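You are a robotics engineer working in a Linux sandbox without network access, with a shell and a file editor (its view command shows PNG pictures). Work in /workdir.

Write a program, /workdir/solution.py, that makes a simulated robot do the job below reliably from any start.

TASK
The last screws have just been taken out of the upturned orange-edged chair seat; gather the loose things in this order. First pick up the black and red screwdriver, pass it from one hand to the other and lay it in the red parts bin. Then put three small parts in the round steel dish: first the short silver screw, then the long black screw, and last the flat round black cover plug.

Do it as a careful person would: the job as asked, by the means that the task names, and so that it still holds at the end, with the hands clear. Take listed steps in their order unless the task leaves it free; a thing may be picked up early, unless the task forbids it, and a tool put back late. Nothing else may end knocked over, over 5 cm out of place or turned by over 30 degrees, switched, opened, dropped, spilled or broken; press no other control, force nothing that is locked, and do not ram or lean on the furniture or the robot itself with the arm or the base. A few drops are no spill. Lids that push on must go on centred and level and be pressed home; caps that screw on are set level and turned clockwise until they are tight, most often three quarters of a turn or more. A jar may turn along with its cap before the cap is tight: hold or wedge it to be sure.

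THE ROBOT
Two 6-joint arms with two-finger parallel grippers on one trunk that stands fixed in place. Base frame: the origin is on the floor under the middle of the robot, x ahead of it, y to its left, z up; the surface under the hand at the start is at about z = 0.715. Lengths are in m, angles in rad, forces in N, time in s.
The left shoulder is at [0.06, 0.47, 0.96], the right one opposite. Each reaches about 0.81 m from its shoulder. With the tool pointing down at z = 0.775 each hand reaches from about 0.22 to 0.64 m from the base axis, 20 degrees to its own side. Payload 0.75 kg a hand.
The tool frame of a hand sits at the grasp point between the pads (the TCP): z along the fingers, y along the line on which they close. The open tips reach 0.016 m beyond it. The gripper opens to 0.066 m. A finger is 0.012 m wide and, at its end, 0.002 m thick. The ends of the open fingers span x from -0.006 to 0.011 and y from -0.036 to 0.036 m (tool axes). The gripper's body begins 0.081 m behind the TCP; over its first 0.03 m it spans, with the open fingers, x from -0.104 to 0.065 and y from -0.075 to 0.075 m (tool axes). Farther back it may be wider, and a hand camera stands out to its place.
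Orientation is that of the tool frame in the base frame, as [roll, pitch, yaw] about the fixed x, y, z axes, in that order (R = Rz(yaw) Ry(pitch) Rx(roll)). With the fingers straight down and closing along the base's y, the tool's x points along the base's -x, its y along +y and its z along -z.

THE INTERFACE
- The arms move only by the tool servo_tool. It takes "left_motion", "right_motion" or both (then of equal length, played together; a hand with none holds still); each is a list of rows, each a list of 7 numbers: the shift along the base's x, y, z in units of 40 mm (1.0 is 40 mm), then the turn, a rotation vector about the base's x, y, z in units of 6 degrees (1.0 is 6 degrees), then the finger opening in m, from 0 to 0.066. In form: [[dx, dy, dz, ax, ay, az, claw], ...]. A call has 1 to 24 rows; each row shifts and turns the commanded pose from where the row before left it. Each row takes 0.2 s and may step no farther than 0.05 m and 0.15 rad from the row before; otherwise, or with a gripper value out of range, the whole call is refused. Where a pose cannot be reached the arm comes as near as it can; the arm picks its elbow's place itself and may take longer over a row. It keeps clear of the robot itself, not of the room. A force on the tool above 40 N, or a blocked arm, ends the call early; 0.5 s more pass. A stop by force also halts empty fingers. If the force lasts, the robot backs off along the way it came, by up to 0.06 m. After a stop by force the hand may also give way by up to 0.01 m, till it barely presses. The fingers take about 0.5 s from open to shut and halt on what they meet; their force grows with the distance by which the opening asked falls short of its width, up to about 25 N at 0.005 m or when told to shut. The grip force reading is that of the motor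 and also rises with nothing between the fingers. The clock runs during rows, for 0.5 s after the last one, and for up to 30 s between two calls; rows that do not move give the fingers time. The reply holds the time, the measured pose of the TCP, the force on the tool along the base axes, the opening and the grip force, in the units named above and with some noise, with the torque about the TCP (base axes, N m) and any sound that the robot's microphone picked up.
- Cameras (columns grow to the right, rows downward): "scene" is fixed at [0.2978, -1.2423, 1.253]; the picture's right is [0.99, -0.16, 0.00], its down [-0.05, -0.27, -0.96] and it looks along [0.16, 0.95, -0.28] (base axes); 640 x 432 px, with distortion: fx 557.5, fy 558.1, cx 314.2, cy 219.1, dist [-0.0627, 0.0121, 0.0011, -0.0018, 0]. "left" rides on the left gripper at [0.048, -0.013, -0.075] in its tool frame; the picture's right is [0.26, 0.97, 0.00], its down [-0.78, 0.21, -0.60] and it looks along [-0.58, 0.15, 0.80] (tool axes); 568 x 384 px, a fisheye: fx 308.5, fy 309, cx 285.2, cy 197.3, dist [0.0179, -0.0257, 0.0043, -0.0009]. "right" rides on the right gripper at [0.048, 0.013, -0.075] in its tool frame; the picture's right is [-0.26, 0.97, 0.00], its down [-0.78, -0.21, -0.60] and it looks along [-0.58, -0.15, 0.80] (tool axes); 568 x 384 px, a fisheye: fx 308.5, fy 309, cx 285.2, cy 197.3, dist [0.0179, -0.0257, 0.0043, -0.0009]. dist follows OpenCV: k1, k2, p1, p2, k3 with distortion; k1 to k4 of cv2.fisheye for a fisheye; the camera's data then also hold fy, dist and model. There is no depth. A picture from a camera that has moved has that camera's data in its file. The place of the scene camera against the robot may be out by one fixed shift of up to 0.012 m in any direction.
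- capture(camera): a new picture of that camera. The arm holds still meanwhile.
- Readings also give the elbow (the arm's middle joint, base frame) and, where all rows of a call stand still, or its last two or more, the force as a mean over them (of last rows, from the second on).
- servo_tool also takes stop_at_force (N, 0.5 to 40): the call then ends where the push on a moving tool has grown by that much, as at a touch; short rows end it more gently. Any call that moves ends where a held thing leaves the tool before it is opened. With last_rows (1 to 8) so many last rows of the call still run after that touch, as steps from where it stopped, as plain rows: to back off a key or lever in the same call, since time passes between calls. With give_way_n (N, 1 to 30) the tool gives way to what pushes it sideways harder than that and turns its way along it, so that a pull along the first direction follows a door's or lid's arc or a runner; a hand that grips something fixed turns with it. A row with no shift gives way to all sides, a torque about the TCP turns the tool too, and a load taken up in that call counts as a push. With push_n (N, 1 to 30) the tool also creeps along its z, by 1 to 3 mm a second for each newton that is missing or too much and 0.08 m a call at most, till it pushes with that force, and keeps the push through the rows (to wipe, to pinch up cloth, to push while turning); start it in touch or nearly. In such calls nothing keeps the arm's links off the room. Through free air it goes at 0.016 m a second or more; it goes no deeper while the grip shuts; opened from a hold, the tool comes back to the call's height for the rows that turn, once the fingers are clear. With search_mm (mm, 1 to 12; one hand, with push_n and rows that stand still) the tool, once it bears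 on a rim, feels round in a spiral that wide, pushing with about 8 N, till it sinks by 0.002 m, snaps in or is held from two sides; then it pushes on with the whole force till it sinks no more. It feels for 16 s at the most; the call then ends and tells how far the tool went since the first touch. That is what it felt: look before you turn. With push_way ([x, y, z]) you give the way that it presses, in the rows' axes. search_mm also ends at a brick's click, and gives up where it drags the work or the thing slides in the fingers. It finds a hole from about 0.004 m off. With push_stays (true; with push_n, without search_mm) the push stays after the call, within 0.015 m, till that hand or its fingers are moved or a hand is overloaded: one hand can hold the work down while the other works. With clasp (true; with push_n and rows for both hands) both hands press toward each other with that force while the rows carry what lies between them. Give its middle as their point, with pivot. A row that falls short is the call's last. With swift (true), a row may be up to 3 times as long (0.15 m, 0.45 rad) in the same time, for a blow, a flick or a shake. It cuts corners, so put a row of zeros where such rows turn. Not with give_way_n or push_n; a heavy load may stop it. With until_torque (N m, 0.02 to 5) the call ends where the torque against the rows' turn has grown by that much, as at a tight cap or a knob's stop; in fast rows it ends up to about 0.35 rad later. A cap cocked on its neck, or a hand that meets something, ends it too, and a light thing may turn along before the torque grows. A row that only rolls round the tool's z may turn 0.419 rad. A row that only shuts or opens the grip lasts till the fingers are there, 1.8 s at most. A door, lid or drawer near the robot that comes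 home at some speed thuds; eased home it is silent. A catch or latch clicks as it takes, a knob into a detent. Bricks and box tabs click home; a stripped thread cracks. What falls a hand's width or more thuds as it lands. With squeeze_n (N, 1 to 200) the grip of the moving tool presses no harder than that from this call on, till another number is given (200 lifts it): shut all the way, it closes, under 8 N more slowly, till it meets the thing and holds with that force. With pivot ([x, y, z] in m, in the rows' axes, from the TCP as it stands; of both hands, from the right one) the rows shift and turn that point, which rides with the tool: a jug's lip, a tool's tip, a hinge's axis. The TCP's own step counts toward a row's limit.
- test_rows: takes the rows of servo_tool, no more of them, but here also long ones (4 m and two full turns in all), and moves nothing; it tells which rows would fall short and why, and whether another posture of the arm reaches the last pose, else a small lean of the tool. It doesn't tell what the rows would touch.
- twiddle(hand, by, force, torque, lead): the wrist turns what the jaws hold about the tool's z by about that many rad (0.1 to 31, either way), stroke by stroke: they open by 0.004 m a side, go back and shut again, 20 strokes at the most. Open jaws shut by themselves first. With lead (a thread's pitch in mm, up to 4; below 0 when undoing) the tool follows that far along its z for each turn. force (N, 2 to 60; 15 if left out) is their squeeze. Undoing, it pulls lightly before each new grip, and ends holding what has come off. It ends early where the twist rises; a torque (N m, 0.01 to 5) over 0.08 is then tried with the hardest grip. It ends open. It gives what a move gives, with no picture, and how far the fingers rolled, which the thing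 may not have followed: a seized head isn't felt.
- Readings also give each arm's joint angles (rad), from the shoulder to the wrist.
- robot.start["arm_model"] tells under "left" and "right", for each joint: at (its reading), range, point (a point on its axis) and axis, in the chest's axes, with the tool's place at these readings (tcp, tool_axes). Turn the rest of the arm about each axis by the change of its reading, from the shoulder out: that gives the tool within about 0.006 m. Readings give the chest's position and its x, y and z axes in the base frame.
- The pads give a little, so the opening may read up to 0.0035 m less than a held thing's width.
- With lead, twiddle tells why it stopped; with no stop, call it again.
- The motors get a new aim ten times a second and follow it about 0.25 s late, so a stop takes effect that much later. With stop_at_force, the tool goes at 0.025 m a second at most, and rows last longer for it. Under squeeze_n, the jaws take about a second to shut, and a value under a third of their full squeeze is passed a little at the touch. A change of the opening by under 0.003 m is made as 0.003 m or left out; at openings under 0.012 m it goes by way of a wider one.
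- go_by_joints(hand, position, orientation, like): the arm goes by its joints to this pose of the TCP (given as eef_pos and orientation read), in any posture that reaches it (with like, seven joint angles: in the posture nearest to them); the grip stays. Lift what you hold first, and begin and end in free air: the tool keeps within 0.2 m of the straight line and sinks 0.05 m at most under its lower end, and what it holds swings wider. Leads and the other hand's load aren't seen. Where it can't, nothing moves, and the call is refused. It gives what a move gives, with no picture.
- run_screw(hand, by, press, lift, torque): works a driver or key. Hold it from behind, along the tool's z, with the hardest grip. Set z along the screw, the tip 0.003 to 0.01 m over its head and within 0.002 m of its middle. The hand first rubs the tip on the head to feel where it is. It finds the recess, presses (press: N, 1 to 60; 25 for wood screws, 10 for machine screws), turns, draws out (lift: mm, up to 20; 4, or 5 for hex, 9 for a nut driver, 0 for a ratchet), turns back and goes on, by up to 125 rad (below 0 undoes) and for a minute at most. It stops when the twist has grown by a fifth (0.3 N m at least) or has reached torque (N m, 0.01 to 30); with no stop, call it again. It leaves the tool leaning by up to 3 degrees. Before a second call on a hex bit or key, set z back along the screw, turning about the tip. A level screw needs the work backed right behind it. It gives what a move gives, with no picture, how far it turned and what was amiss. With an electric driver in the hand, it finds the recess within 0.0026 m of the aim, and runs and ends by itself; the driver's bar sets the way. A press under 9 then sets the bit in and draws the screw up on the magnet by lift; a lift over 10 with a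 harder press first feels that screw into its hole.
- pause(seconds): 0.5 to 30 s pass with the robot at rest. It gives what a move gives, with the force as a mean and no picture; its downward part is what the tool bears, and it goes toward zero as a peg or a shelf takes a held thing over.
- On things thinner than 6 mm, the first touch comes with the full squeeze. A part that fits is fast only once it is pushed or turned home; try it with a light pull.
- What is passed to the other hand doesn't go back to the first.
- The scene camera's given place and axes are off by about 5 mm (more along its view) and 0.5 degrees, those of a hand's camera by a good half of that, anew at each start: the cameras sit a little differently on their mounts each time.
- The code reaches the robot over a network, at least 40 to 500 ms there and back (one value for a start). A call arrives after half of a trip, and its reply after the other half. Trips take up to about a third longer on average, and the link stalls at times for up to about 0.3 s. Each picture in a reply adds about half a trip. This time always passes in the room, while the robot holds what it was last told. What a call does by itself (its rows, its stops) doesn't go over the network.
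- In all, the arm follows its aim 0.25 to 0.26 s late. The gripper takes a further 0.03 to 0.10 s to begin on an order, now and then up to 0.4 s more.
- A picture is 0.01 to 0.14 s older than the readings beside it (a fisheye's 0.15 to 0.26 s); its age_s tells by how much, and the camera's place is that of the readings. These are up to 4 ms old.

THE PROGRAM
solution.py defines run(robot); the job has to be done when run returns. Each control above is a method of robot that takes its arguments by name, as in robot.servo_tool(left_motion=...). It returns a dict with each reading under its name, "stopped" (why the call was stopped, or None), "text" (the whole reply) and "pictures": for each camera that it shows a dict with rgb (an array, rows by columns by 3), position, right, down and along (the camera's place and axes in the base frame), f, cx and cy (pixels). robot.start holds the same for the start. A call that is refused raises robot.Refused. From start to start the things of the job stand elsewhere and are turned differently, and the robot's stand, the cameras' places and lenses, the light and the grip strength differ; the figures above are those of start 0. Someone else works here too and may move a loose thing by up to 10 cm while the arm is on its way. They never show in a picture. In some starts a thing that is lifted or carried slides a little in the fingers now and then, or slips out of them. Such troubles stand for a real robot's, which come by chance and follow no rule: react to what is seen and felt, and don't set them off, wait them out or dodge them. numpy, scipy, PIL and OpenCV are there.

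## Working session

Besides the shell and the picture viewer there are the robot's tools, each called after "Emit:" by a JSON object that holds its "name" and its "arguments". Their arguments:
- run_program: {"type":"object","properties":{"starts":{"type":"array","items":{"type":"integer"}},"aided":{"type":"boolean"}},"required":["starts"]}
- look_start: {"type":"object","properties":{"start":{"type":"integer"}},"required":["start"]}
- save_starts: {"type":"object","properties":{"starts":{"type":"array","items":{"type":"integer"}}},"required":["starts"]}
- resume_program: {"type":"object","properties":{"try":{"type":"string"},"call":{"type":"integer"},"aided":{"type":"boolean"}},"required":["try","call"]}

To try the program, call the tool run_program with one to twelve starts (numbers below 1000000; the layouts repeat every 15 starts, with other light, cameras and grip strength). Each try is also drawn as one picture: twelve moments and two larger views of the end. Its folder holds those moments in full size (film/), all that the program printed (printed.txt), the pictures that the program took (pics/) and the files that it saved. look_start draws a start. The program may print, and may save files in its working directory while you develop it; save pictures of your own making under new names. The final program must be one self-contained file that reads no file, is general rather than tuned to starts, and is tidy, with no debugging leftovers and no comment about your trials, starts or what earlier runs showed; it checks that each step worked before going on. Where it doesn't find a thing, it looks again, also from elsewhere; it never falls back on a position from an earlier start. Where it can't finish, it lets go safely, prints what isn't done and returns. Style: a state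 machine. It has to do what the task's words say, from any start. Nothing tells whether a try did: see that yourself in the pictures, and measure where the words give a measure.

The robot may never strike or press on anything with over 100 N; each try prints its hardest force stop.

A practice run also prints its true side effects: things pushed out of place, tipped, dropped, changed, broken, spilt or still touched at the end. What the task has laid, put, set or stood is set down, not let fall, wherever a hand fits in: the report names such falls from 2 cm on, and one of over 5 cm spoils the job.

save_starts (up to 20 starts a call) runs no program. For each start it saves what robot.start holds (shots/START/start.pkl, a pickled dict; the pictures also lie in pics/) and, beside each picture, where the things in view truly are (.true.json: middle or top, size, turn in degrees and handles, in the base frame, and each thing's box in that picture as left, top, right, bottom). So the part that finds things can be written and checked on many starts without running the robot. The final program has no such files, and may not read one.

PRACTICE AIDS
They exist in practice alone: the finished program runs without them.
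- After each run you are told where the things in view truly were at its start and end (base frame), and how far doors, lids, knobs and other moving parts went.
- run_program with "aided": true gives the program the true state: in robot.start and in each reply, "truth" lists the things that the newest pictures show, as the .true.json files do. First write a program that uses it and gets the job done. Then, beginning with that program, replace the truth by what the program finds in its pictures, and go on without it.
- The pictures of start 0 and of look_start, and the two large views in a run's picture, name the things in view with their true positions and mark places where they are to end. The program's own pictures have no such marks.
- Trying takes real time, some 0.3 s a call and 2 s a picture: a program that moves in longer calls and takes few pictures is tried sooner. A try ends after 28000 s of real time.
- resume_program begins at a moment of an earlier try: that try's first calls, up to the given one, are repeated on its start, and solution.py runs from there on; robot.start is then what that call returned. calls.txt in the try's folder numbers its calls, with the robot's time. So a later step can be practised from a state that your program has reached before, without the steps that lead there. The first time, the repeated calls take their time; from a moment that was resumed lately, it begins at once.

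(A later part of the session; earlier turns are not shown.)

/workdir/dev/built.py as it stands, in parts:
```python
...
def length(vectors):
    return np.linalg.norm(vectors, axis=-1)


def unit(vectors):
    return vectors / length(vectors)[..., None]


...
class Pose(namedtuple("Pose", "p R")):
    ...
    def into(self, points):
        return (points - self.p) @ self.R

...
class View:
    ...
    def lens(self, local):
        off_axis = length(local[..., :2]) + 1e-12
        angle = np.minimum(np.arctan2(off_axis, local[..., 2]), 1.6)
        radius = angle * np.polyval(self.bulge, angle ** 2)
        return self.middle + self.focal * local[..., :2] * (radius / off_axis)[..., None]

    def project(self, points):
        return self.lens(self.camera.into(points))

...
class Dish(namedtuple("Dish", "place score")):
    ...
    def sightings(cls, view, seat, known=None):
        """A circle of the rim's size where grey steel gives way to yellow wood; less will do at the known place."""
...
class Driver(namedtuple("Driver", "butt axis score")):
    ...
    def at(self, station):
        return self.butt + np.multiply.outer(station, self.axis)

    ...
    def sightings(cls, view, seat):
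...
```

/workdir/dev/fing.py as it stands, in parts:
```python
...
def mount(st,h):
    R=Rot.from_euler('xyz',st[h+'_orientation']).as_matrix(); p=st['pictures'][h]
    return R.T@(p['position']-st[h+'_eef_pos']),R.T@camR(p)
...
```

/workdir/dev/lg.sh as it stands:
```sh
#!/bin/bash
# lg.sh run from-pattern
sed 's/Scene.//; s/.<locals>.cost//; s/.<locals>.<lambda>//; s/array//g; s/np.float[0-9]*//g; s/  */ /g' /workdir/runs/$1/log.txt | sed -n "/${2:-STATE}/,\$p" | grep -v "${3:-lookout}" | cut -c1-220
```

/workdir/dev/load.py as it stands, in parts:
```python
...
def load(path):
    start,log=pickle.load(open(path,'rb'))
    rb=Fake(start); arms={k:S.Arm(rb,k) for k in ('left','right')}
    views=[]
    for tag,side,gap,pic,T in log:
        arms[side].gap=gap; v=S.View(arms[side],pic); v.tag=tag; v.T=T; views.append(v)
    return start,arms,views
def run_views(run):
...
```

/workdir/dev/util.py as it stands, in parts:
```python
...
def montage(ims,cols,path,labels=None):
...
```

```bash
cd /workdir/dev; ./lg.sh 021_start27 "STATE survey" "lookout" | grep -v "sight \|approach 0.0[13]" | head -90
```

```text
[0 0] STATE survey
[24 45] dish [Dish(place=([ 0.3908, -0.2092, 0.717 ]), score=0.9160085916519165), Dish(place=([ 0.3899, -0.2125, 0.717 ]), score=0.902017816870717)]
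[24 45] bin (([ 0.6071, -0.2706, 0.715 ]), (-171.609904770893), (0.8214999375546397))
[24 45] STATE find_containers
[24 45] STATE find_driver
[27 71] STATE pick_driver
[27 71] cheapest pinch 0.03 [0.447 0.144] 364
[29 75] still there [0.6522 0. ]
[32 82] approach 0.0 [ 1.1 -0.4 1.8]
[33 83] approach + [-0.4 0.4 -1.4]
[34 85] approach + [-0.4 0.4 -1.5]
[35 86] approach + [ 0. 0.6 -1.8]
[36 90] gap left 0.0301
[37 92] STATE hand_over
[37 92] cheapest neck_grip 0.01 [ 0.225 0.078 0.009 0.196 0.062 0.118 0.001 -0.133] 8176
[37 92] cheapest meeting 0.29 [ 0.401 0.116 0.858 3.306 -0.036 -0.065 -1.883] 4606
[37 92] meet a.joints [ 0.47 0.52 1.79 1.39 0.61 -0.45] [ 0.95 0.86 1.23 1.3 0.46 -0.23]
[41 134] seen_again [ 3.1151 4.4223 23.2547] [0.7331 0.56 ]
[44 142] approach 0.0 [ 0.7 -0.7 -0.8]
[45 146] gap right 0.0246
[47 152] STATE lay_driver
[51 163] bin (([ 0.6065, -0.2691, 0.715 ]), (-170.9473124212485), (0.8956738472494215))
[52 163] cheapest plan_laying 0.0 [1.006 0.01 0.156 0.022 0.02 0. 0.262] 5194
[55 195] bin change 0
[56 198] rest [ 0.6198 -0.2964 0.7922] [-79.6772 34.8363]
[57 202] release err [ 4.2393 -0.9126 9.7545]
[59 207] STATE check_driver
[61 212] bin (([ 0.5947, -0.2353, 0.715 ]), (-168.30152355921172), (0.9236382322713258))
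[61 212] handle area 2400
[61 212] STATE find_part
[66 223] joined [0.3697 0.2022 0.809 ] [-0. -0. -1.] 0.915156263441654
[66 223] STATE pick_part
[66 223] cheapest pinch 53.62 [0. 0.72] 728
[66 223] cheapest relay 0.06 [ 0.33 -0.034 0.217 0.23 ] 1344
[66 223] cheapest pinch 0.0 [-0.027 0.22 ] 196
[68 228] shift [ 0.0804 -0.2983 0. ] 1
[71 235] approach 0.0 [-0.6 0.2 -0.1]
[72 239] gap left 0.0125
[73 241] STATE bring_nearer
[75 245] dish []
[75 245] room 0.07659617
[78 251] release err [-0.3416 -0.7507 -0.3178]
[80 256] STATE find_part
[86 272] joined [ 0.3301 -0.0379 0.729 ] [-0. -0. -1.] 0.9610412157836066
[86 272] STATE pick_part
[86 272] cheapest pinch 0.0 [0.008 0. ] 252
[88 275] shift [0.7093 0.044 0. ] 1
[91 283] approach 0.0 [-1.3 -0.7 -1.9]
[92 284] approach + [1.4 1. 0.4]
[93 287] gap right 0.0122
[94 289] STATE lay_part
[94 289] cheapest dish_pose 0.0 [ 0.02 -2.919 -0.067 0.004] 616
[96 293] dish [Dish(place=([ 0.3909, -0.2127, 0.717 ]), score=0.9255409758123686)]
[99 299] release err [0.5312 0.1761 0.2664]
[101 303] STATE check_part
[103 306] dish [Dish(place=([ 0.392 , -0.2123, 0.717 ]), score=0.9825498455761599)]
[103 306] contents 0 62 62
[103 306] STATE find_part
[107 314] joined [0.3802 0.0809 0.8019] [ 0.9806 0. -0.1961] 0.9360203058902792
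[107 314] STATE pick_part
[107 314] cheapest pinch 0.57 [-0.857 0.555] 336
[109 320] shift [-2.2088 0.1501 0. ] 1
[112 327] approach 0.0 [-0.3 -1.3 0.5]
[113 330] gap right 0.0125
[114 332] STATE lay_part
[114 332] cheapest dish_pose 0.02 [ 0.021 -1.613 -0.669 0.038] 1064
[117 340] dish [Dish(place=([ 0.3931, -0.213 , 0.717 ]), score=0.9071027135921771)]
[120 346] release err [-0.35 -0.3515 0.3166]
[122 351] STATE check_part
[125 358] dish [Dish(place=([ 0.3934, -0.2119, 0.717 ]), score=0.9776820559055055)]
[125 358] contents 62 253 189
[125 358] STATE find_part
[129 367] joined [0.2304 0.0518 0.7162] [0. 0. 1.] 0.9845712661262612
[129 367] STATE pick_part
[129 367] cheapest pinch 1.55 [-2.032 -0.55 ] 644
[131 374] shift [ 0.0992 -0.6133 0. ] 1
[134 381] approach 0.0 [3.8 1.1 6.6]
[135 382] approach + [3.6 1.4 6.6]
[136 384] approach + [3.9 2.6 6.4]
[137 386] approach + [3.9 3.5 6.2]
[138 387] TROUBLE the right hand stays 8 mm off its aim
[138 387] STATE recover
[139 389] STATE find_part
[144 400] joined [0.2373 0.1185 0.7162] [0. 0. 1.] 0.9655849149721226
[144 400] STATE pick_part
[144 400] cheapest pinch 35.92 [0.998 0.462] 700
[144 400] cheapest relay 0.05 [ 0.33 -0.033 0.204 0.223] 1344
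[144 400] cheapest pinch 0.2 [ 1.129 -0.139] 504
[148 416] shift [ 0.4213 -0.4243 0. ] 1
[151 423] approach 0.0 [-0.6 1. -0.7]
```

```bash
cd /workdir/dev; ./lg.sh 021_start25 "STATE check_driver" "lookout" | grep -B14 -A16 TROUBLE; cat calls.py
```

```text
[144 410] STATE find_part
[146 415] sight [(([ 0.2211, -0.0197, 0.7162]), ([0., 0., 1.]), (0.98))]
[148 418] sight [(([ 0.2225, -0.0201, 0.7162]), ([0., 0., 1.]), (0.95)), (([ 0.1785, -0.0111, 0.7228]), ([-0., -0., -1.]), (0.75))]
[148 418] joined [ 0.2218 -0.0199 0.7162] [0. 0. 1.] 0.933693770558036
[148 418] STATE pick_part
[148 418] cheapest pinch 0.16 [-0.941 -0.333] 476
[150 423] shift [-0.4019 0.6809 0. ] 1
[151 426] approach 0.03 [-2.5 0. 3.3]
[152 428] approach 0.01 [ 0.9 0.1 -0.6]
[153 430] approach 0.0 [2.4 0.7 0.8]
[154 431] approach + [-1.7 0.6 -1.3]
[155 433] approach + [-0.7 -0.1 -1.3]
[156 434] approach + [-0.2 -0.7 -0.5]
[157 437] gap right 0.0
[159 442] TROUBLE the right fingers shut to 0 mm, which is no proper hold
[159 442] STATE recover
[160 443] STATE find_part
[162 447] sight [(([ 0.2906, -0.0158, 0.7162]), ([0., 0., 1.]), (0.98)), (([0.1804, 0.0142, 0.7228]), ([-0., -0., -1.]), (0.68))]
[164 450] sight [(([ 0.2897, -0.0153, 0.7162]), ([0., 0., 1.]), (0.94))]
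[164 450] joined [ 0.2901 -0.0156 0.7162] [0. 0. 1.] 0.942099685052836
[164 450] STATE pick_part
[164 450] cheapest pinch 0.0 [-0.002 0.003] 252
[166 454] shift [0.4368 0.2873 0. ] 1
[167 457] approach 0.03 [-0.6 0.7 8.3]
[168 459] approach 0.01 [-1.7 -0.9 -0.8]
[169 461] approach 0.0 [-1. 0. -0.7]
[170 464] gap right 0.0206
[172 468] approach 0.03 [-0.9 -2.2 -7.4]
[173 470] approach 0.01 [2.2 3.2 8.9]
[174 473] approach 0.0 [-0.4 0.6 -0.4]
[175 476] gap right 0.0147
import pickle,sys,numpy as np
np.set_printoptions(precision=3,suppress=True,linewidth=200)
d=pickle.load(open(f'/workdir/runs/{sys.argv[1]}/dump.pkl','rb'))
for n,side,kw,r in eval("d['calls'][%s]"%sys.argv[2]):
    print(n,side[0],len(kw[side+'_motion']),r[side+'_eef_pos'],r[side+'_contact_force'],np.delete(r[side+'_joint angles'],2),r[side+'_finger_gap'])
```

```bash
cd /workdir/dev; python - <<'E'
import pickle,numpy as np
np.set_printoptions(precision=3,suppress=True,linewidth=200)
d=pickle.load(open('/workdir/runs/021_start27/dump.pkl','rb'))
for n,side,kw,r in d['calls']:
    if 53<=n<=60 or 132<=n<=138: print(n,side[0],len(kw[side+'_motion']),r['time'],r[side+'_eef_pos'],r[side+'_orientation'],r[side+'_contact_force'],r[side+'_ft_torque'],np.delete(r[side+'_joint angles'],2),r[side+'_finger_gap'])
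print(d['arms']['right'][0])
E
ls ../runs/021_start27/film ../runs/021_start27/pics | tr '\n' ' '
```

```text
53 r 20 193.6 [0.6185, -0.3045, 0.9543] [-2.834, -0.538, -1.37] [1.6, 1.1, 4.0] [-0.11, 0.29, -0.23] [ 0.478  0.717  0.953 -0.606  1.332 -1.274] 0.0243
54 r 4 195.1 [0.6199, -0.3034, 0.9476] [-2.824, -0.543, -1.36] [8.3, 3.8, -3.7] [0.18, -0.08, 0.11] [ 0.48   0.716  0.979 -0.616  1.297 -1.265] 0.0243
56 r 12 198.5 [0.6181, -0.2921, 0.8421] [-2.861, -0.505, -1.33] [-7.3, -4.8, 3.0] [-0.25, 0.23, -0.17] [ 0.487  0.846  1.08  -0.616  1.117 -1.15 ] 0.0243
57 r 13 201.8 [0.6261, -0.2862, 0.8132] [-2.834, -0.478, -1.33] [-8.9, -4.3, 9.1] [-0.06, 0.24, -0.15] [ 0.482  0.904  1.065 -0.614  1.045 -1.124] 0.0234
58 r 7 204.2 [0.6241, -0.2839, 0.8045] [-2.847, -0.471, -1.325] [1.1, -0.2, 3.4] [-0.26, 0.26, -0.15] [ 0.483  0.918  1.063 -0.606  1.04  -1.124] 0.0394
59 r 11 207.1 [0.5966, -0.2566, 0.8838] [-2.829, -0.47, -1.342] [3.1, 0.0, -6.9] [0.22, -0.2, 0.15] [ 0.553  0.759  1.091 -0.579  1.18  -1.124] 0.0394
60 r 21 212.2 [0.5611, -0.2961, 0.9825] [-3.054, 0.089, -2.869] [0.4, 1.8, -7.4] [-0.01, -0.36, 0.03] [ 0.37   0.581  0.981 -0.096  1.499  0.105] 0.0659
132 r 7 377.1 [0.2364, 0.0298, 0.7483] [-3.126, -0.468, 2.403] [-8.2, -15.7, 6.1] [-0.22, 0.12, 0.16] [1.063 0.866 1.358 0.595 0.913 1.428] 0.0378
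133 r 7 379.2 [0.2308, 0.0414, 0.7338] [-3.14, -0.477, 2.414] [-4.2, -8.7, 4.8] [-0.26, 0.16, 0.26] [1.082 0.915 1.321 0.614 0.887 1.419] 0.0378
134 r 6 381.1 [0.2293, 0.0445, 0.731] [3.129, -0.478, 2.417] [-3.3, -13.1, 10.2] [0.18, -0.57, -0.24] [1.089 0.92  1.319 0.621 0.869 1.414] 0.0378
135 r 4 382.5 [0.2293, 0.0448, 0.731] [3.133, -0.475, 2.414] [-8.0, -23.0, 16.2] [0.87, -1.5, -0.88] [1.089 0.922 1.316 0.616 0.871 1.422] 0.0378
136 r 4 384.0 [0.2296, 0.046, 0.7308] [3.133, -0.473, 2.416] [-6.9, -23.6, 21.1] [1.15, -1.7, -1.23] [1.091 0.925 1.309 0.613 0.873 1.426] 0.0378
137 r 4 385.6 [0.2294, 0.0469, 0.7306] [3.124, -0.479, 2.419] [0.8, -10.7, 24.8] [1.32, -2.51, -1.47] [1.091 0.923 1.314 0.621 0.864 1.414] 0.0378
138 r 6 387.4 [0.2245, 0.0299, 0.7328] [-3.109, -0.468, 2.419] [6.4, 15.5, -7.0] [0.22, -0.36, -0.09] [1.082 0.897 1.358 0.604 0.902 1.412] 0.0378
[-0.032 -0.009  0.008  0.101  0.003 -0.05   0.003 -0.004 -0.001  0.001  0.001 -0.002 -0.002]
../runs/021_start27/film: 00_0s.png 01_20s.png 02_45s.png 03_82s.png 04_134s.png 05_162s.png 06_207s.png 07_247s.png 08_293s.png 09_349s.png 10_433s.png 11_500s.png  ../runs/021_start27/pics: 000_left.json 000_left.png 000_right.json 000_right.png 000_scene.json 000_scene.png 004_right.json 004_right.png 006_left.json 006_left.png 009_left.json 009_left.png 011_left.json 011_left.png 014_left.json 014_left.png 016_left.json 016_left.png 021_right.json 021_right.png 023_right.json 023_right.png 026_right.json 026_right.png 028_right.json 028_right.png 031_right.json 031_right.png 035_left.json 035_left.png 038_left.json 038_left.png 054_right.json 054_right.png 067_right.json 067_right.png 068_scene.json 068_scene.png 072_scene.json 072_scene.png 079_right.json 079_right.png 083_left.json 083_left.png 085_left.json 085_left.png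 087_left.json 087_left.png 095_left.json 095_left.png 106_right.json 106_right.png 108_right.json 108_right.png 110_right.json 110_right.png 120_right.json 120_right.png 127_right.json 127_right.png 130_right.json 130_right.png 132_right.json 132_right.png 134_right.json 134_right.png 143_right.json 143_right.png 152_right.json 152_right.png 154_right.json 154_right.png 156_right.json 156_right.png 159_right.json 159_right.png 171_right.json 171_right.png 173_right.json 173_right.png 178_left.json 178_left.png 186_left.json 186_left.png 196_right.json 196_right.png 198_right.json 198_right.png 200_right.json 200_right.png 207_right.json 207_right.png 215_right.json 215_right.png 
```

```bash
cd /workdir/dev; sed -n 52,60p ../runs/021_start27/calls.txt | cut -c1-120; python - <<'E'
import pickle,numpy as np
d=pickle.load(open('/workdir/runs/021_start27/dump.pkl','rb'))
rows=[[float(x) for x in r] for n,side,kw,r in d['calls'] if n in (56,57) for r in kw['right_motion']]
open('/workdir/solution.py','w').write(f'''ROWS={rows}
def run(robot):
    for k in range(0,len(ROWS),3):
        r=robot.servo_tool(right_motion=ROWS[k:k+3]); c=robot.capture(camera='scene')
        print(k,r['right_eef_pos'],r['right_contact_force'],[(t['centre'],t['yaw'],t['tilt']) for t in c['truth'] if t['name'] in ('parts bin','cross-head screwdriver')])
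''')
E
```

```text
52 163.6 s capture
53 193.6 s servo_tool
54 195.1 s servo_tool
55 195.3 s capture
56 198.5 s servo_tool
57 201.8 s servo_tool
58 204.2 s servo_tool
59 207.1 s servo_tool
60 212.2 s servo_tool
```

Emit:
{"name": "resume_program", "arguments": {"try": "021_start27", "call": 55, "aided": true}}

```text
start 27: the program ran to its end; ended at 209 s after 18 calls; force stops 0; side effects: screwdriver is still touched; picture: runs/022_start27/film.png
truly, at the start (base frame, m): cross-head screwdriver middle [0.534, 0.268, 0.808], turned -172.0 degrees; parts bin middle [0.602, -0.271, 0.777], turned -171.0 degrees; short screw middle [0.368, 0.2, 0.802], turned -90.0 degrees; parts dish middle [0.39, -0.213, 0.727], turned -55.0 degrees; long screw middle [0.387, 0.08, 0.8], turned -90.0 degrees; cover plug middle [0.229, 0.05, 0.719], turned 177.0 degrees; front left wheel pair middle [0.35, 0.918, 0.964], turned to 0.0 degrees (shut 0.0, open 360.0); castor middle [0.373, 0.933, 0.965], turned -70.0 degrees; front right castor hole middle [0.587, 0.903, 0.981], turned to 0.0 degrees (shut 0.0, open 360.0); castor middle [0.293, 1.025, 0.965], turned -120.0 degrees; front right wheel pair middle [0.266, 1.032, 0.964], turned to 0.0 degrees (shut 0.0, open 360.0); washer middle [0.268, -0.25, 0.716], turned -90.0 degrees
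truly, at the end (base frame, m): cross-head screwdriver middle [0.624, -0.297, 0.803], turned -85.0 degrees; parts bin middle [0.595, -0.236, 0.778], turned -169.0 degrees; short screw middle [0.368, 0.2, 0.802], turned -90.0 degrees; parts dish middle [0.39, -0.213, 0.727], turned -55.0 degrees; long screw middle [0.387, 0.08, 0.8], turned -90.0 degrees; cover plug middle [0.229, 0.05, 0.719], turned 177.0 degrees; front left armrest hole middle [0.326, 0.316, 0.787], slid to -0.0 (shut 0.0, open 0.0); washer middle [0.268, -0.25, 0.716], turned -90.0 degrees; chair seat middle [0.552, 0.21, 0.763], turned -90.0 degrees
truly, parts that move: front left wheel pair turns from 0 (shut) to 360 (open) degrees: 0 at the start, 0 to 0 on the way, 0 at the end; front right castor hole turns from 0 (shut) to 360 (open) degrees: 0 at the start, 0 to 0 on the way, 0 at the end; front right wheel pair turns from 0 (shut) to 360 (open) degrees: 0 at the start, 0 to 0 on the way, 0 at the end; front left armrest hole slides from 0 (shut) to 0 (open) mm: -0 at the start, -0 to -0 on the way, -0 at the end; tilt tension knob turns from 0 (shut) to 720 (open) degrees: 0 at the start, 0 to 0 on the way, 0 at the end; swivel seat turns from 0 (shut) to 360 (open) degrees: 0 at the start, 0 to 0 on the way, 0 at the end
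0 [0.6192, -0.2993, 0.916] [4.8, 2.5, 3.8] [([0.619, -0.31, 0.9], -98.0, 112), ([0.602, -0.271, 0.777], -171.0, 0)]
3 [0.619, -0.2947, 0.8804] [4.8, 2.0, 3.9] [([0.618, -0.306, 0.864], -96.0, 111), ([0.602, -0.271, 0.777], -171.0, 0)]
6 [0.6196, -0.2904, 0.8445] [5.3, 3.7, 4.0] [([0.619, -0.302, 0.829], -95.0, 112), ([0.602, -0.271, 0.777], -171.0, 0)]
9 [0.6193, -0.2904, 0.8434] [3.9, 1.7, 3.3] [([0.618, -0.302, 0.828], -95.0, 111), ([0.602, -0.271, 0.777], -171.0, 0)]
12 [0.6221, -0.2922, 0.8397] [-17.4, -10.1, 5.1] [([0.621, -0.304, 0.825], -92.0, 111), ([0.602, -0.27, 0.778], -171.0, 0)]
15 [0.6233, -0.2903, 0.8237] [-19.3, -12.0, 4.0] [([0.621, -0.301, 0.811], -87.0, 117), ([0.597, -0.245, 0.778], -169.0, 0)]
18 [0.6246, -0.2869, 0.814] [-11.0, -7.2, 6.7] [([0.623, -0.298, 0.803], -85.0, 119), ([0.594, -0.236, 0.778], -169.0, 0)]
21 [0.6262, -0.286, 0.8138] [-20.5, -11.9, 9.4] [([0.624, -0.297, 0.803], -85.0, 118), ([0.595, -0.236, 0.778], -169.0, 0)]
24 [0.6264, -0.2858, 0.8138] [-20.2, -10.6, 8.7] [([0.624, -0.297, 0.803], -85.0, 118), ([0.595, -0.236, 0.778], -169.0, 0)]
```

```bash
cd /workdir/dev; python - <<'E'
import glob
from util import *
import cv2
fs=sorted(glob.glob('/workdir/runs/022_start27/pics/*scene.png')); print(fs[-9:])
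ims=[cv2.resize(np.array(Image.open(f).convert('RGB'))[130:400,230:470],None,fx=2.6,fy=2.6,interpolation=cv2.INTER_CUBIC) for f in fs[-7:-1]]
Image.fromarray(np.vstack([np.hstack(ims[:3]),np.hstack(ims[3:])])).save('m.png')
E
```

```text
['/workdir/runs/022_start27/pics/075_scene.png', '/workdir/runs/022_start27/pics/077_scene.png', '/workdir/runs/022_start27/pics/079_scene.png', '/workdir/runs/022_start27/pics/081_scene.png', '/workdir/runs/022_start27/pics/083_scene.png', '/workdir/runs/022_start27/pics/085_scene.png', '/workdir/runs/022_start27/pics/087_scene.png', '/workdir/runs/022_start27/pics/089_scene.png', '/workdir/runs/022_start27/pics/091_scene.png']
```

View /workdir/dev/m.png

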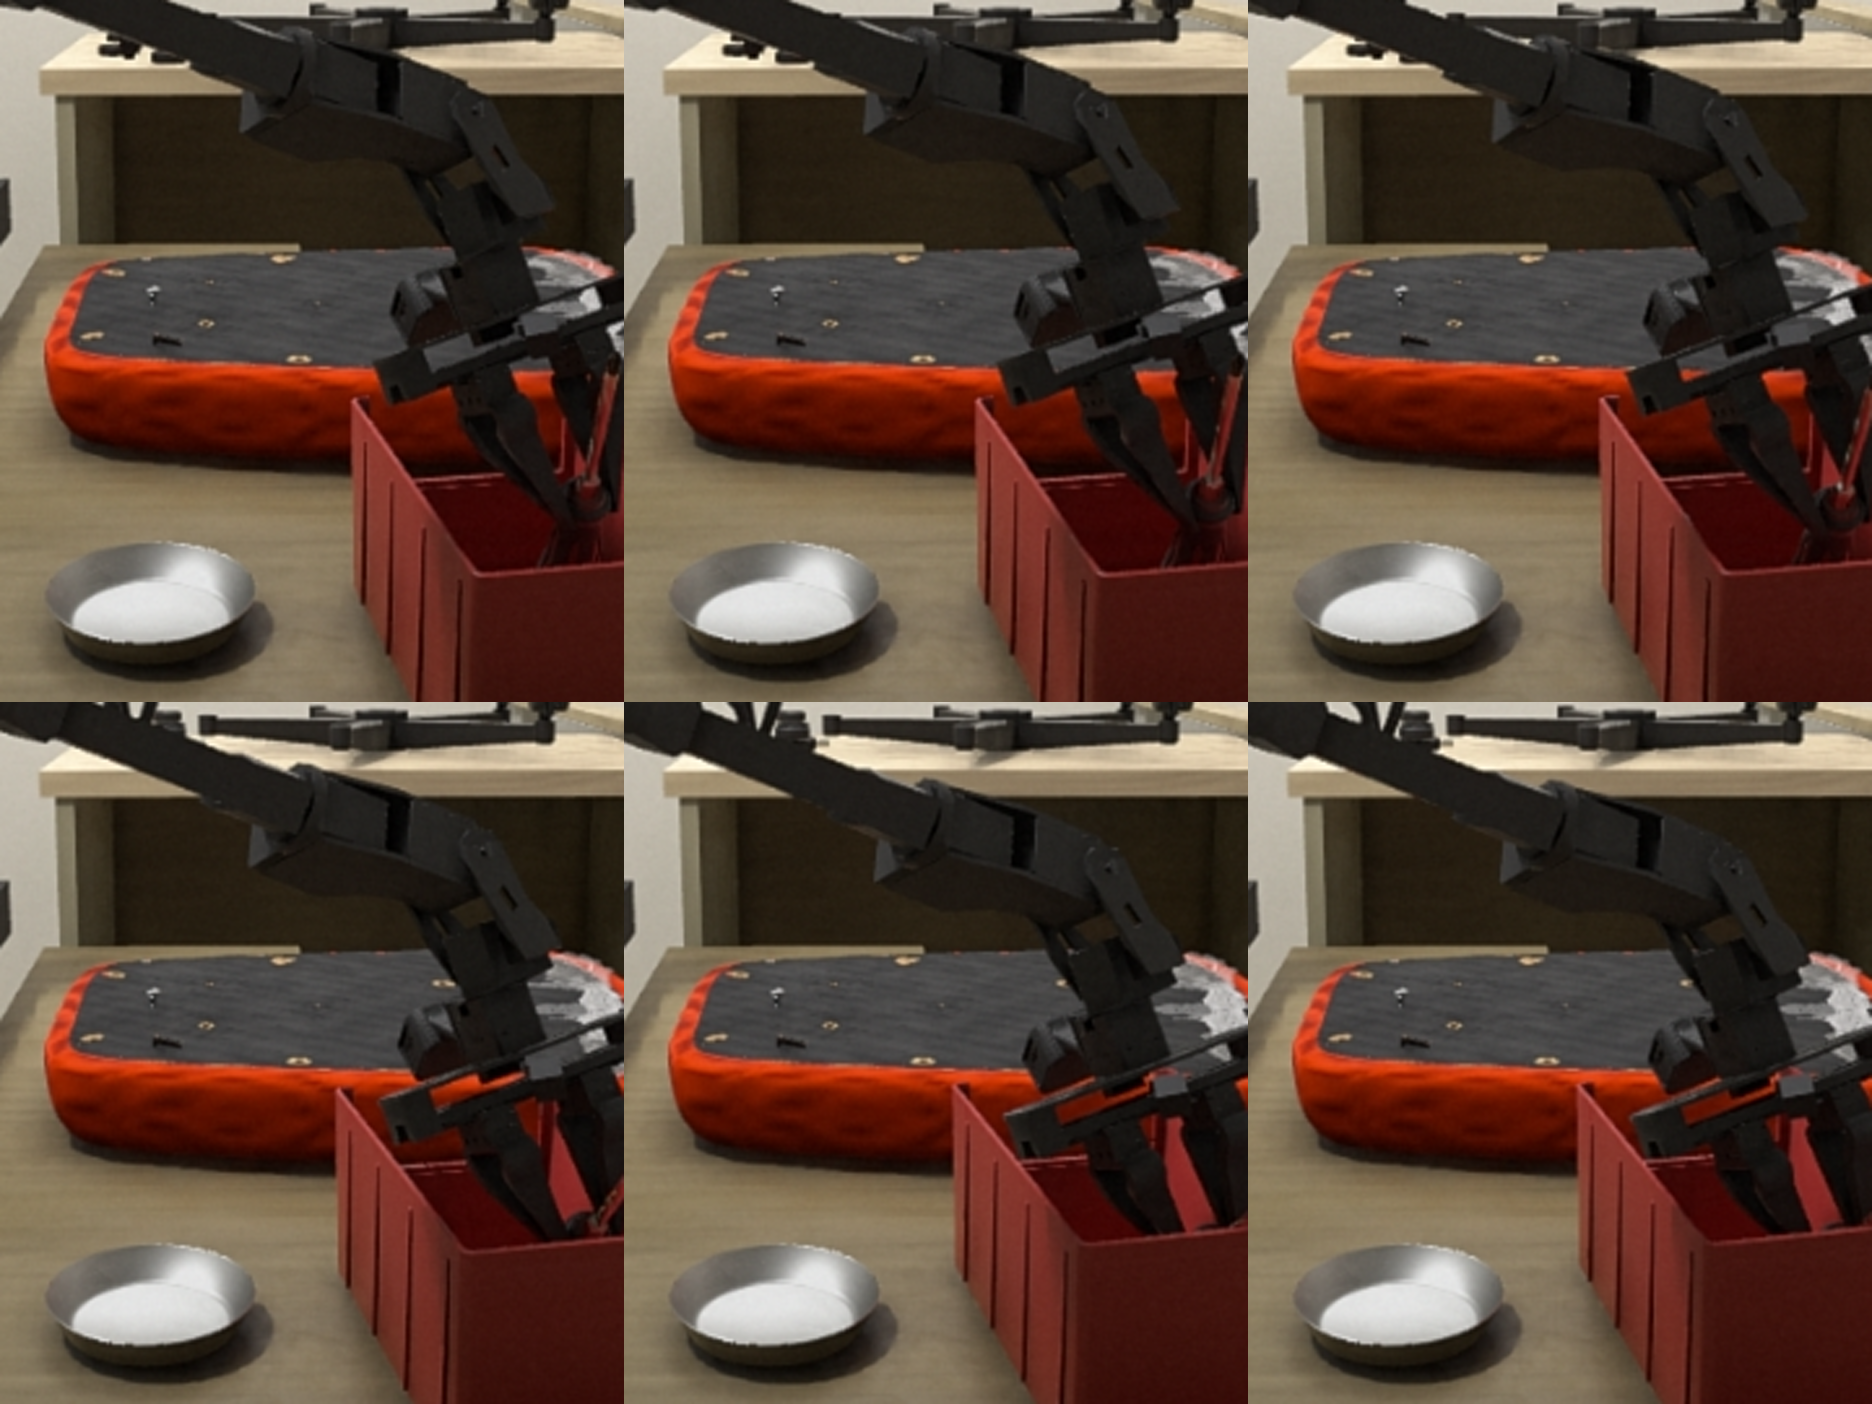

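```bash
cd /workdir/dev; export OMP_NUM_THREADS=1; cat > t33.py <<'E'
from load import *
from built import *
ims=[];lab=[];V=[]
for d in sorted(glob.glob('/workdir/runs/01[7-9]*')+glob.glob('/workdir/runs/021*')):
    run=d.split('/')[-1]
    if run=='017_start0': continue
    arms,views,seat=run_views(run)
    for v in [v for v in views if len(v.load)>5]:
        V.append((run,v)); im=v.rgb.copy()
        for b in v.load[[0,3,5,-1]]:
            l=v.arm.mount.into(b[:3]); cv2.circle(im,tuple(v.lens(l).astype(int)),int(b[3]/length(l)*308),(0,255,0),1)
        ims.append(im[:,130:440]); lab.append(run)
pickle.dump(V,open('held.pkl','wb'))
montage(ims,6,'m.png',lab)
E
python t33.py
```

```text
(no output)
```

View /workdir/dev/m.png

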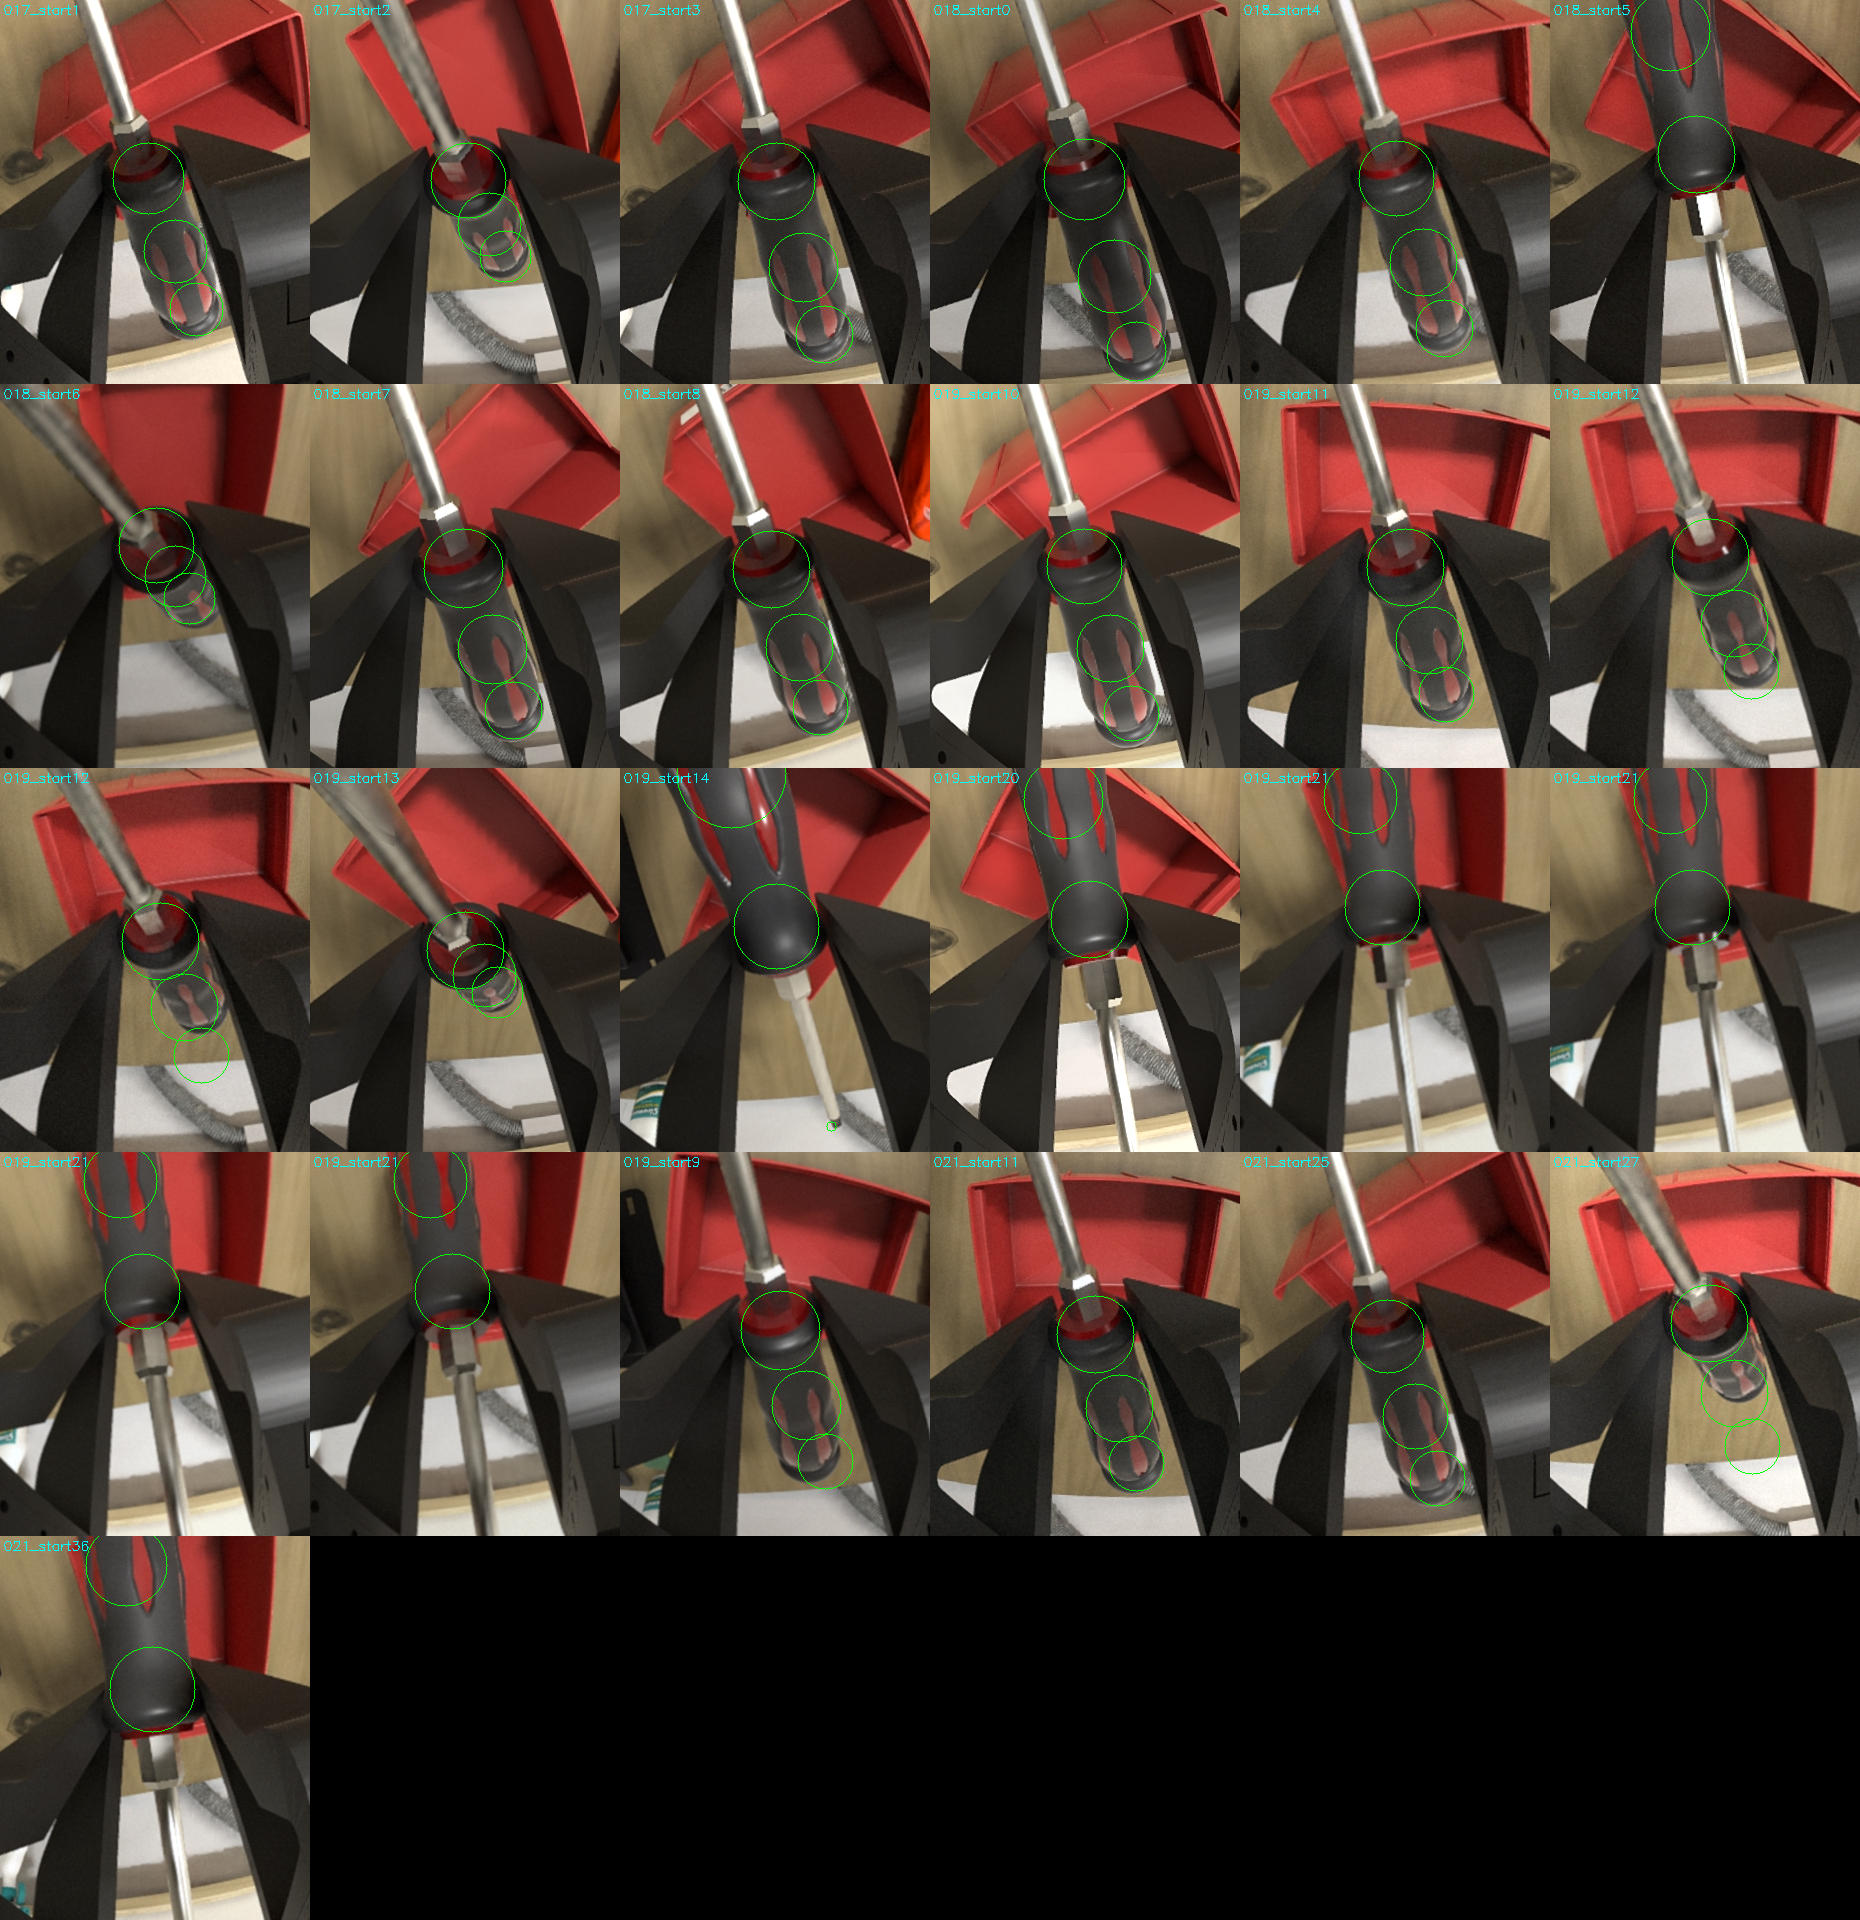

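```bash
cd /workdir/dev; python - <<'E'
import pickle,glob,numpy as np
for d in sorted(glob.glob('/workdir/runs/01[7-9]*')+glob.glob('/workdir/runs/021*')):
    D=pickle.load(open(d+'/dump.pkl','rb'))
    o=[(r['right_gripper_force'],r['right_finger_gap']) for n,side,kw,r in D['calls'] if side=='right' and kw['right_motion'][-1][6]==0 and 0.02<r['right_finger_gap']<0.03][:7]
    print(d[-11:],np.median([a for a,b in o]),[round(b*1000,1) for a,b in o])
E
grep -h "seen_again\|neck_grip" ../runs/01[7-9]*/log.txt ../runs/021*/log.txt | grep seen_again | cut -c1-90
```

```text
/017_start0 24.7 [23.3, 23.3, 23.3, 23.3, 23.3, 23.3, 23.3]
/017_start1 33.1 [22.3, 22.3, 22.3, 22.3, 22.3, 22.3, 22.3]
/017_start2 26.1 [23.8, 23.8, 23.8, 23.8, 23.8, 23.8]
/017_start3 32.7 [24.2, 24.2, 24.2, 24.2, 24.2, 24.2, 24.2]
/018_start0 24.6 [23.1, 23.1, 23.1, 23.1, 23.1, 23.1, 23.1]
/018_start4 23.8 [23.1, 23.1, 23.1, 23.1, 23.1, 23.1, 23.1]
/018_start5 32.1 [22.6, 22.6, 22.6, 22.6, 22.6, 22.6, 22.6]
/018_start6 27.8 [23.0, 22.6, 22.6, 22.6, 22.4, 22.4, 22.4]
/018_start7 31.5 [23.2, 22.8, 22.8, 22.8, 22.8, 22.8, 22.8]
/018_start8 32.3 [23.0, 23.0, 23.0, 23.0, 23.0, 23.0, 23.0]
019_start10 32.8 [22.4, 22.4, 22.4, 22.4, 22.4, 22.4, 22.4]
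019_start11 31.7 [23.2, 23.2, 23.2, 23.2, 23.2, 23.2, 23.2]
019_start12 32.2 [24.9, 24.9, 24.6, 24.6, 24.6, 24.6, 24.6]
019_start13 26.6 [24.3, 24.3, 24.3, 24.3, 24.3, 24.0]
019_start14 22.95 [24.4, 24.4, 24.4, 24.4, 24.4, 24.4]
019_start20 30.1 [22.3, 22.3, 22.3, 22.0, 22.0, 22.0, 22.0]
019_start21 29.2 [24.5, 24.0, 24.0, 23.5, 23.5, 23.5, 23.5]
/019_start9 30.0 [23.8, 22.7, 22.7, 22.7, 22.7, 22.7, 22.7]
021_start11 32.9 [23.4, 23.4, 23.4, 23.4, 23.4, 23.4]
021_start25 26.9 [23.7, 23.7, 23.7, 23.7, 23.7, 23.7, 23.7]
021_start27 20.8 [24.6, 24.3, 24.3, 24.3, 24.3, 24.3, 23.4]
021_start36 31.6 [21.6, 21.2, 21.2, 21.2, 21.2, 21.2, 21.2]
[41 149] seen_again [ 0.2513  3.5854 43.1042] [0.7294 0.6047]
[40 133] seen_again [ 0.0494  3.3721 -8.1791] [0.8106 0.5102]
[40 134] seen_again [  5.4903   0.9265 -91.2847] [0.6116 0.763 ]
[52 167] seen_again [-0.2862  3.1664  6.7244] [0.8405 0.6092]
[40 146] seen_again [-0.8918  4.7771 22.7782] [0.7556 0.5922]
[39 137] seen_again [ 0.0668  3.5849 25.8757] [0.6246 0.5821]
[41 132] seen_again [-0.2988  3.7999 17.4102] [0.7439 0.6782]
[57 193] seen_again [-0.0346  9.415  51.2532] [0.5024 0.3862]
[38 138] seen_again [1.4344 2.9553 1.7838] [0.8516 0.551 ]
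[51 162] seen_again [-0.7095  4.693  22.5761] [0.8568 0.552 ]
[42 139] seen_again [ 0.0717  5.6976 -0.541 ] [0.8057 0.5312]
[41 139] seen_again [ 2.8525  4.7746 16.5416] [0.6153 0.5275]
[39 129] seen_again [5.2096 2.6712 8.2454] [0.7589 0.5909]
[42 157] seen_again [2.973  2.8168 6.28  ] [0.5226 0.7426]
[52 162] seen_again [  2.2721  -5.7721 -33.8401] [0.7223 0.6328]
[61 181] seen_again [ 0.5363  4.0687 27.4944] [0.7758 0.6604]
[56 183] seen_again [  3.6528   5.2756 -28.1865] [0.6945 0.6322]
[57 182] seen_again [-0.4081  7.0814 -6.9945] [0.6612 0.5263]
[38 134] seen_again [ 2.4644  4.4142 10.5291] [0.7741 0.5668]
[39 130] seen_again [1.3945 4.8919 0.4197] [0.7957 0.4539]
[41 134] seen_again [ 3.1151  4.4223 23.2547] [0.7331 0.56  ]
[55 169] seen_again [ -1.4377   9.3582 -12.8166] [0.7356 0.7103]
```

```bash
cd /workdir/dev; export OMP_NUM_THREADS=1; cat > t34.py <<'E'
from load import *
from built import *
import built; built.LOG=lambda *a:0
ims=[]
for run in ('021_start27','021_start11','019_start10'):
    arms,views,seat=run_views(run); v=views[2]
    d=max(Driver.sightings(v,seat),key=merit)
    ac=unit(np.cross(d.axis,v.camera.p-d.butt)); s=np.arange(-0.01,0.24,0.00014); w=np.arange(-0.025,0.025,0.00014)
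    P=d.at(s)[None]+w[:,None,None]*ac; im=cv2.remap(v.rgb,v.project(P).astype(np.float32),None,cv2.INTER_CUBIC); im=np.clip(im*2.0,0,255).astype(np.uint8)
    for st,r in zip(Driver.STATIONS,Driver.RADII):
        for sg in (-1,1): cv2.circle(im,(int((st+0.01)/0.00014),int((sg*r+0.025)/0.00014)),3,(0,255,0),-1)
        cv2.putText(im,str(int(st*1000)),(int((st+0.01)/0.00014)-12,20),0,0.5,(0,255,255))
    ims.append(im)
cv2.imwrite('m.png',np.vstack(ims)[...,::-1])
E
python t34.py
cat > /workdir/solution.py <<'E'
def run(robot):
    robot.capture(camera='right')
E
grep -n "bin change" ../runs/021*/log.txt ../runs/019_start12/log.txt ../runs/019_start14/log.txt ../runs/017_start2/log.txt
```

```text
../runs/021_start11/log.txt:27:[51 196] bin change 0
../runs/021_start25/log.txt:27:[54 196] bin change 0
../runs/021_start27/log.txt:30:[55 195] bin change 0
../runs/021_start36/log.txt:40:[71 234] bin change 0
../runs/019_start12/log.txt:28:[52 180] bin change 625
../runs/019_start12/log.txt:35:[59 213] bin change 125
../runs/019_start14/log.txt:40:[66 220] bin change 27
../runs/017_start2/log.txt:27:[54 187] bin change 5
```

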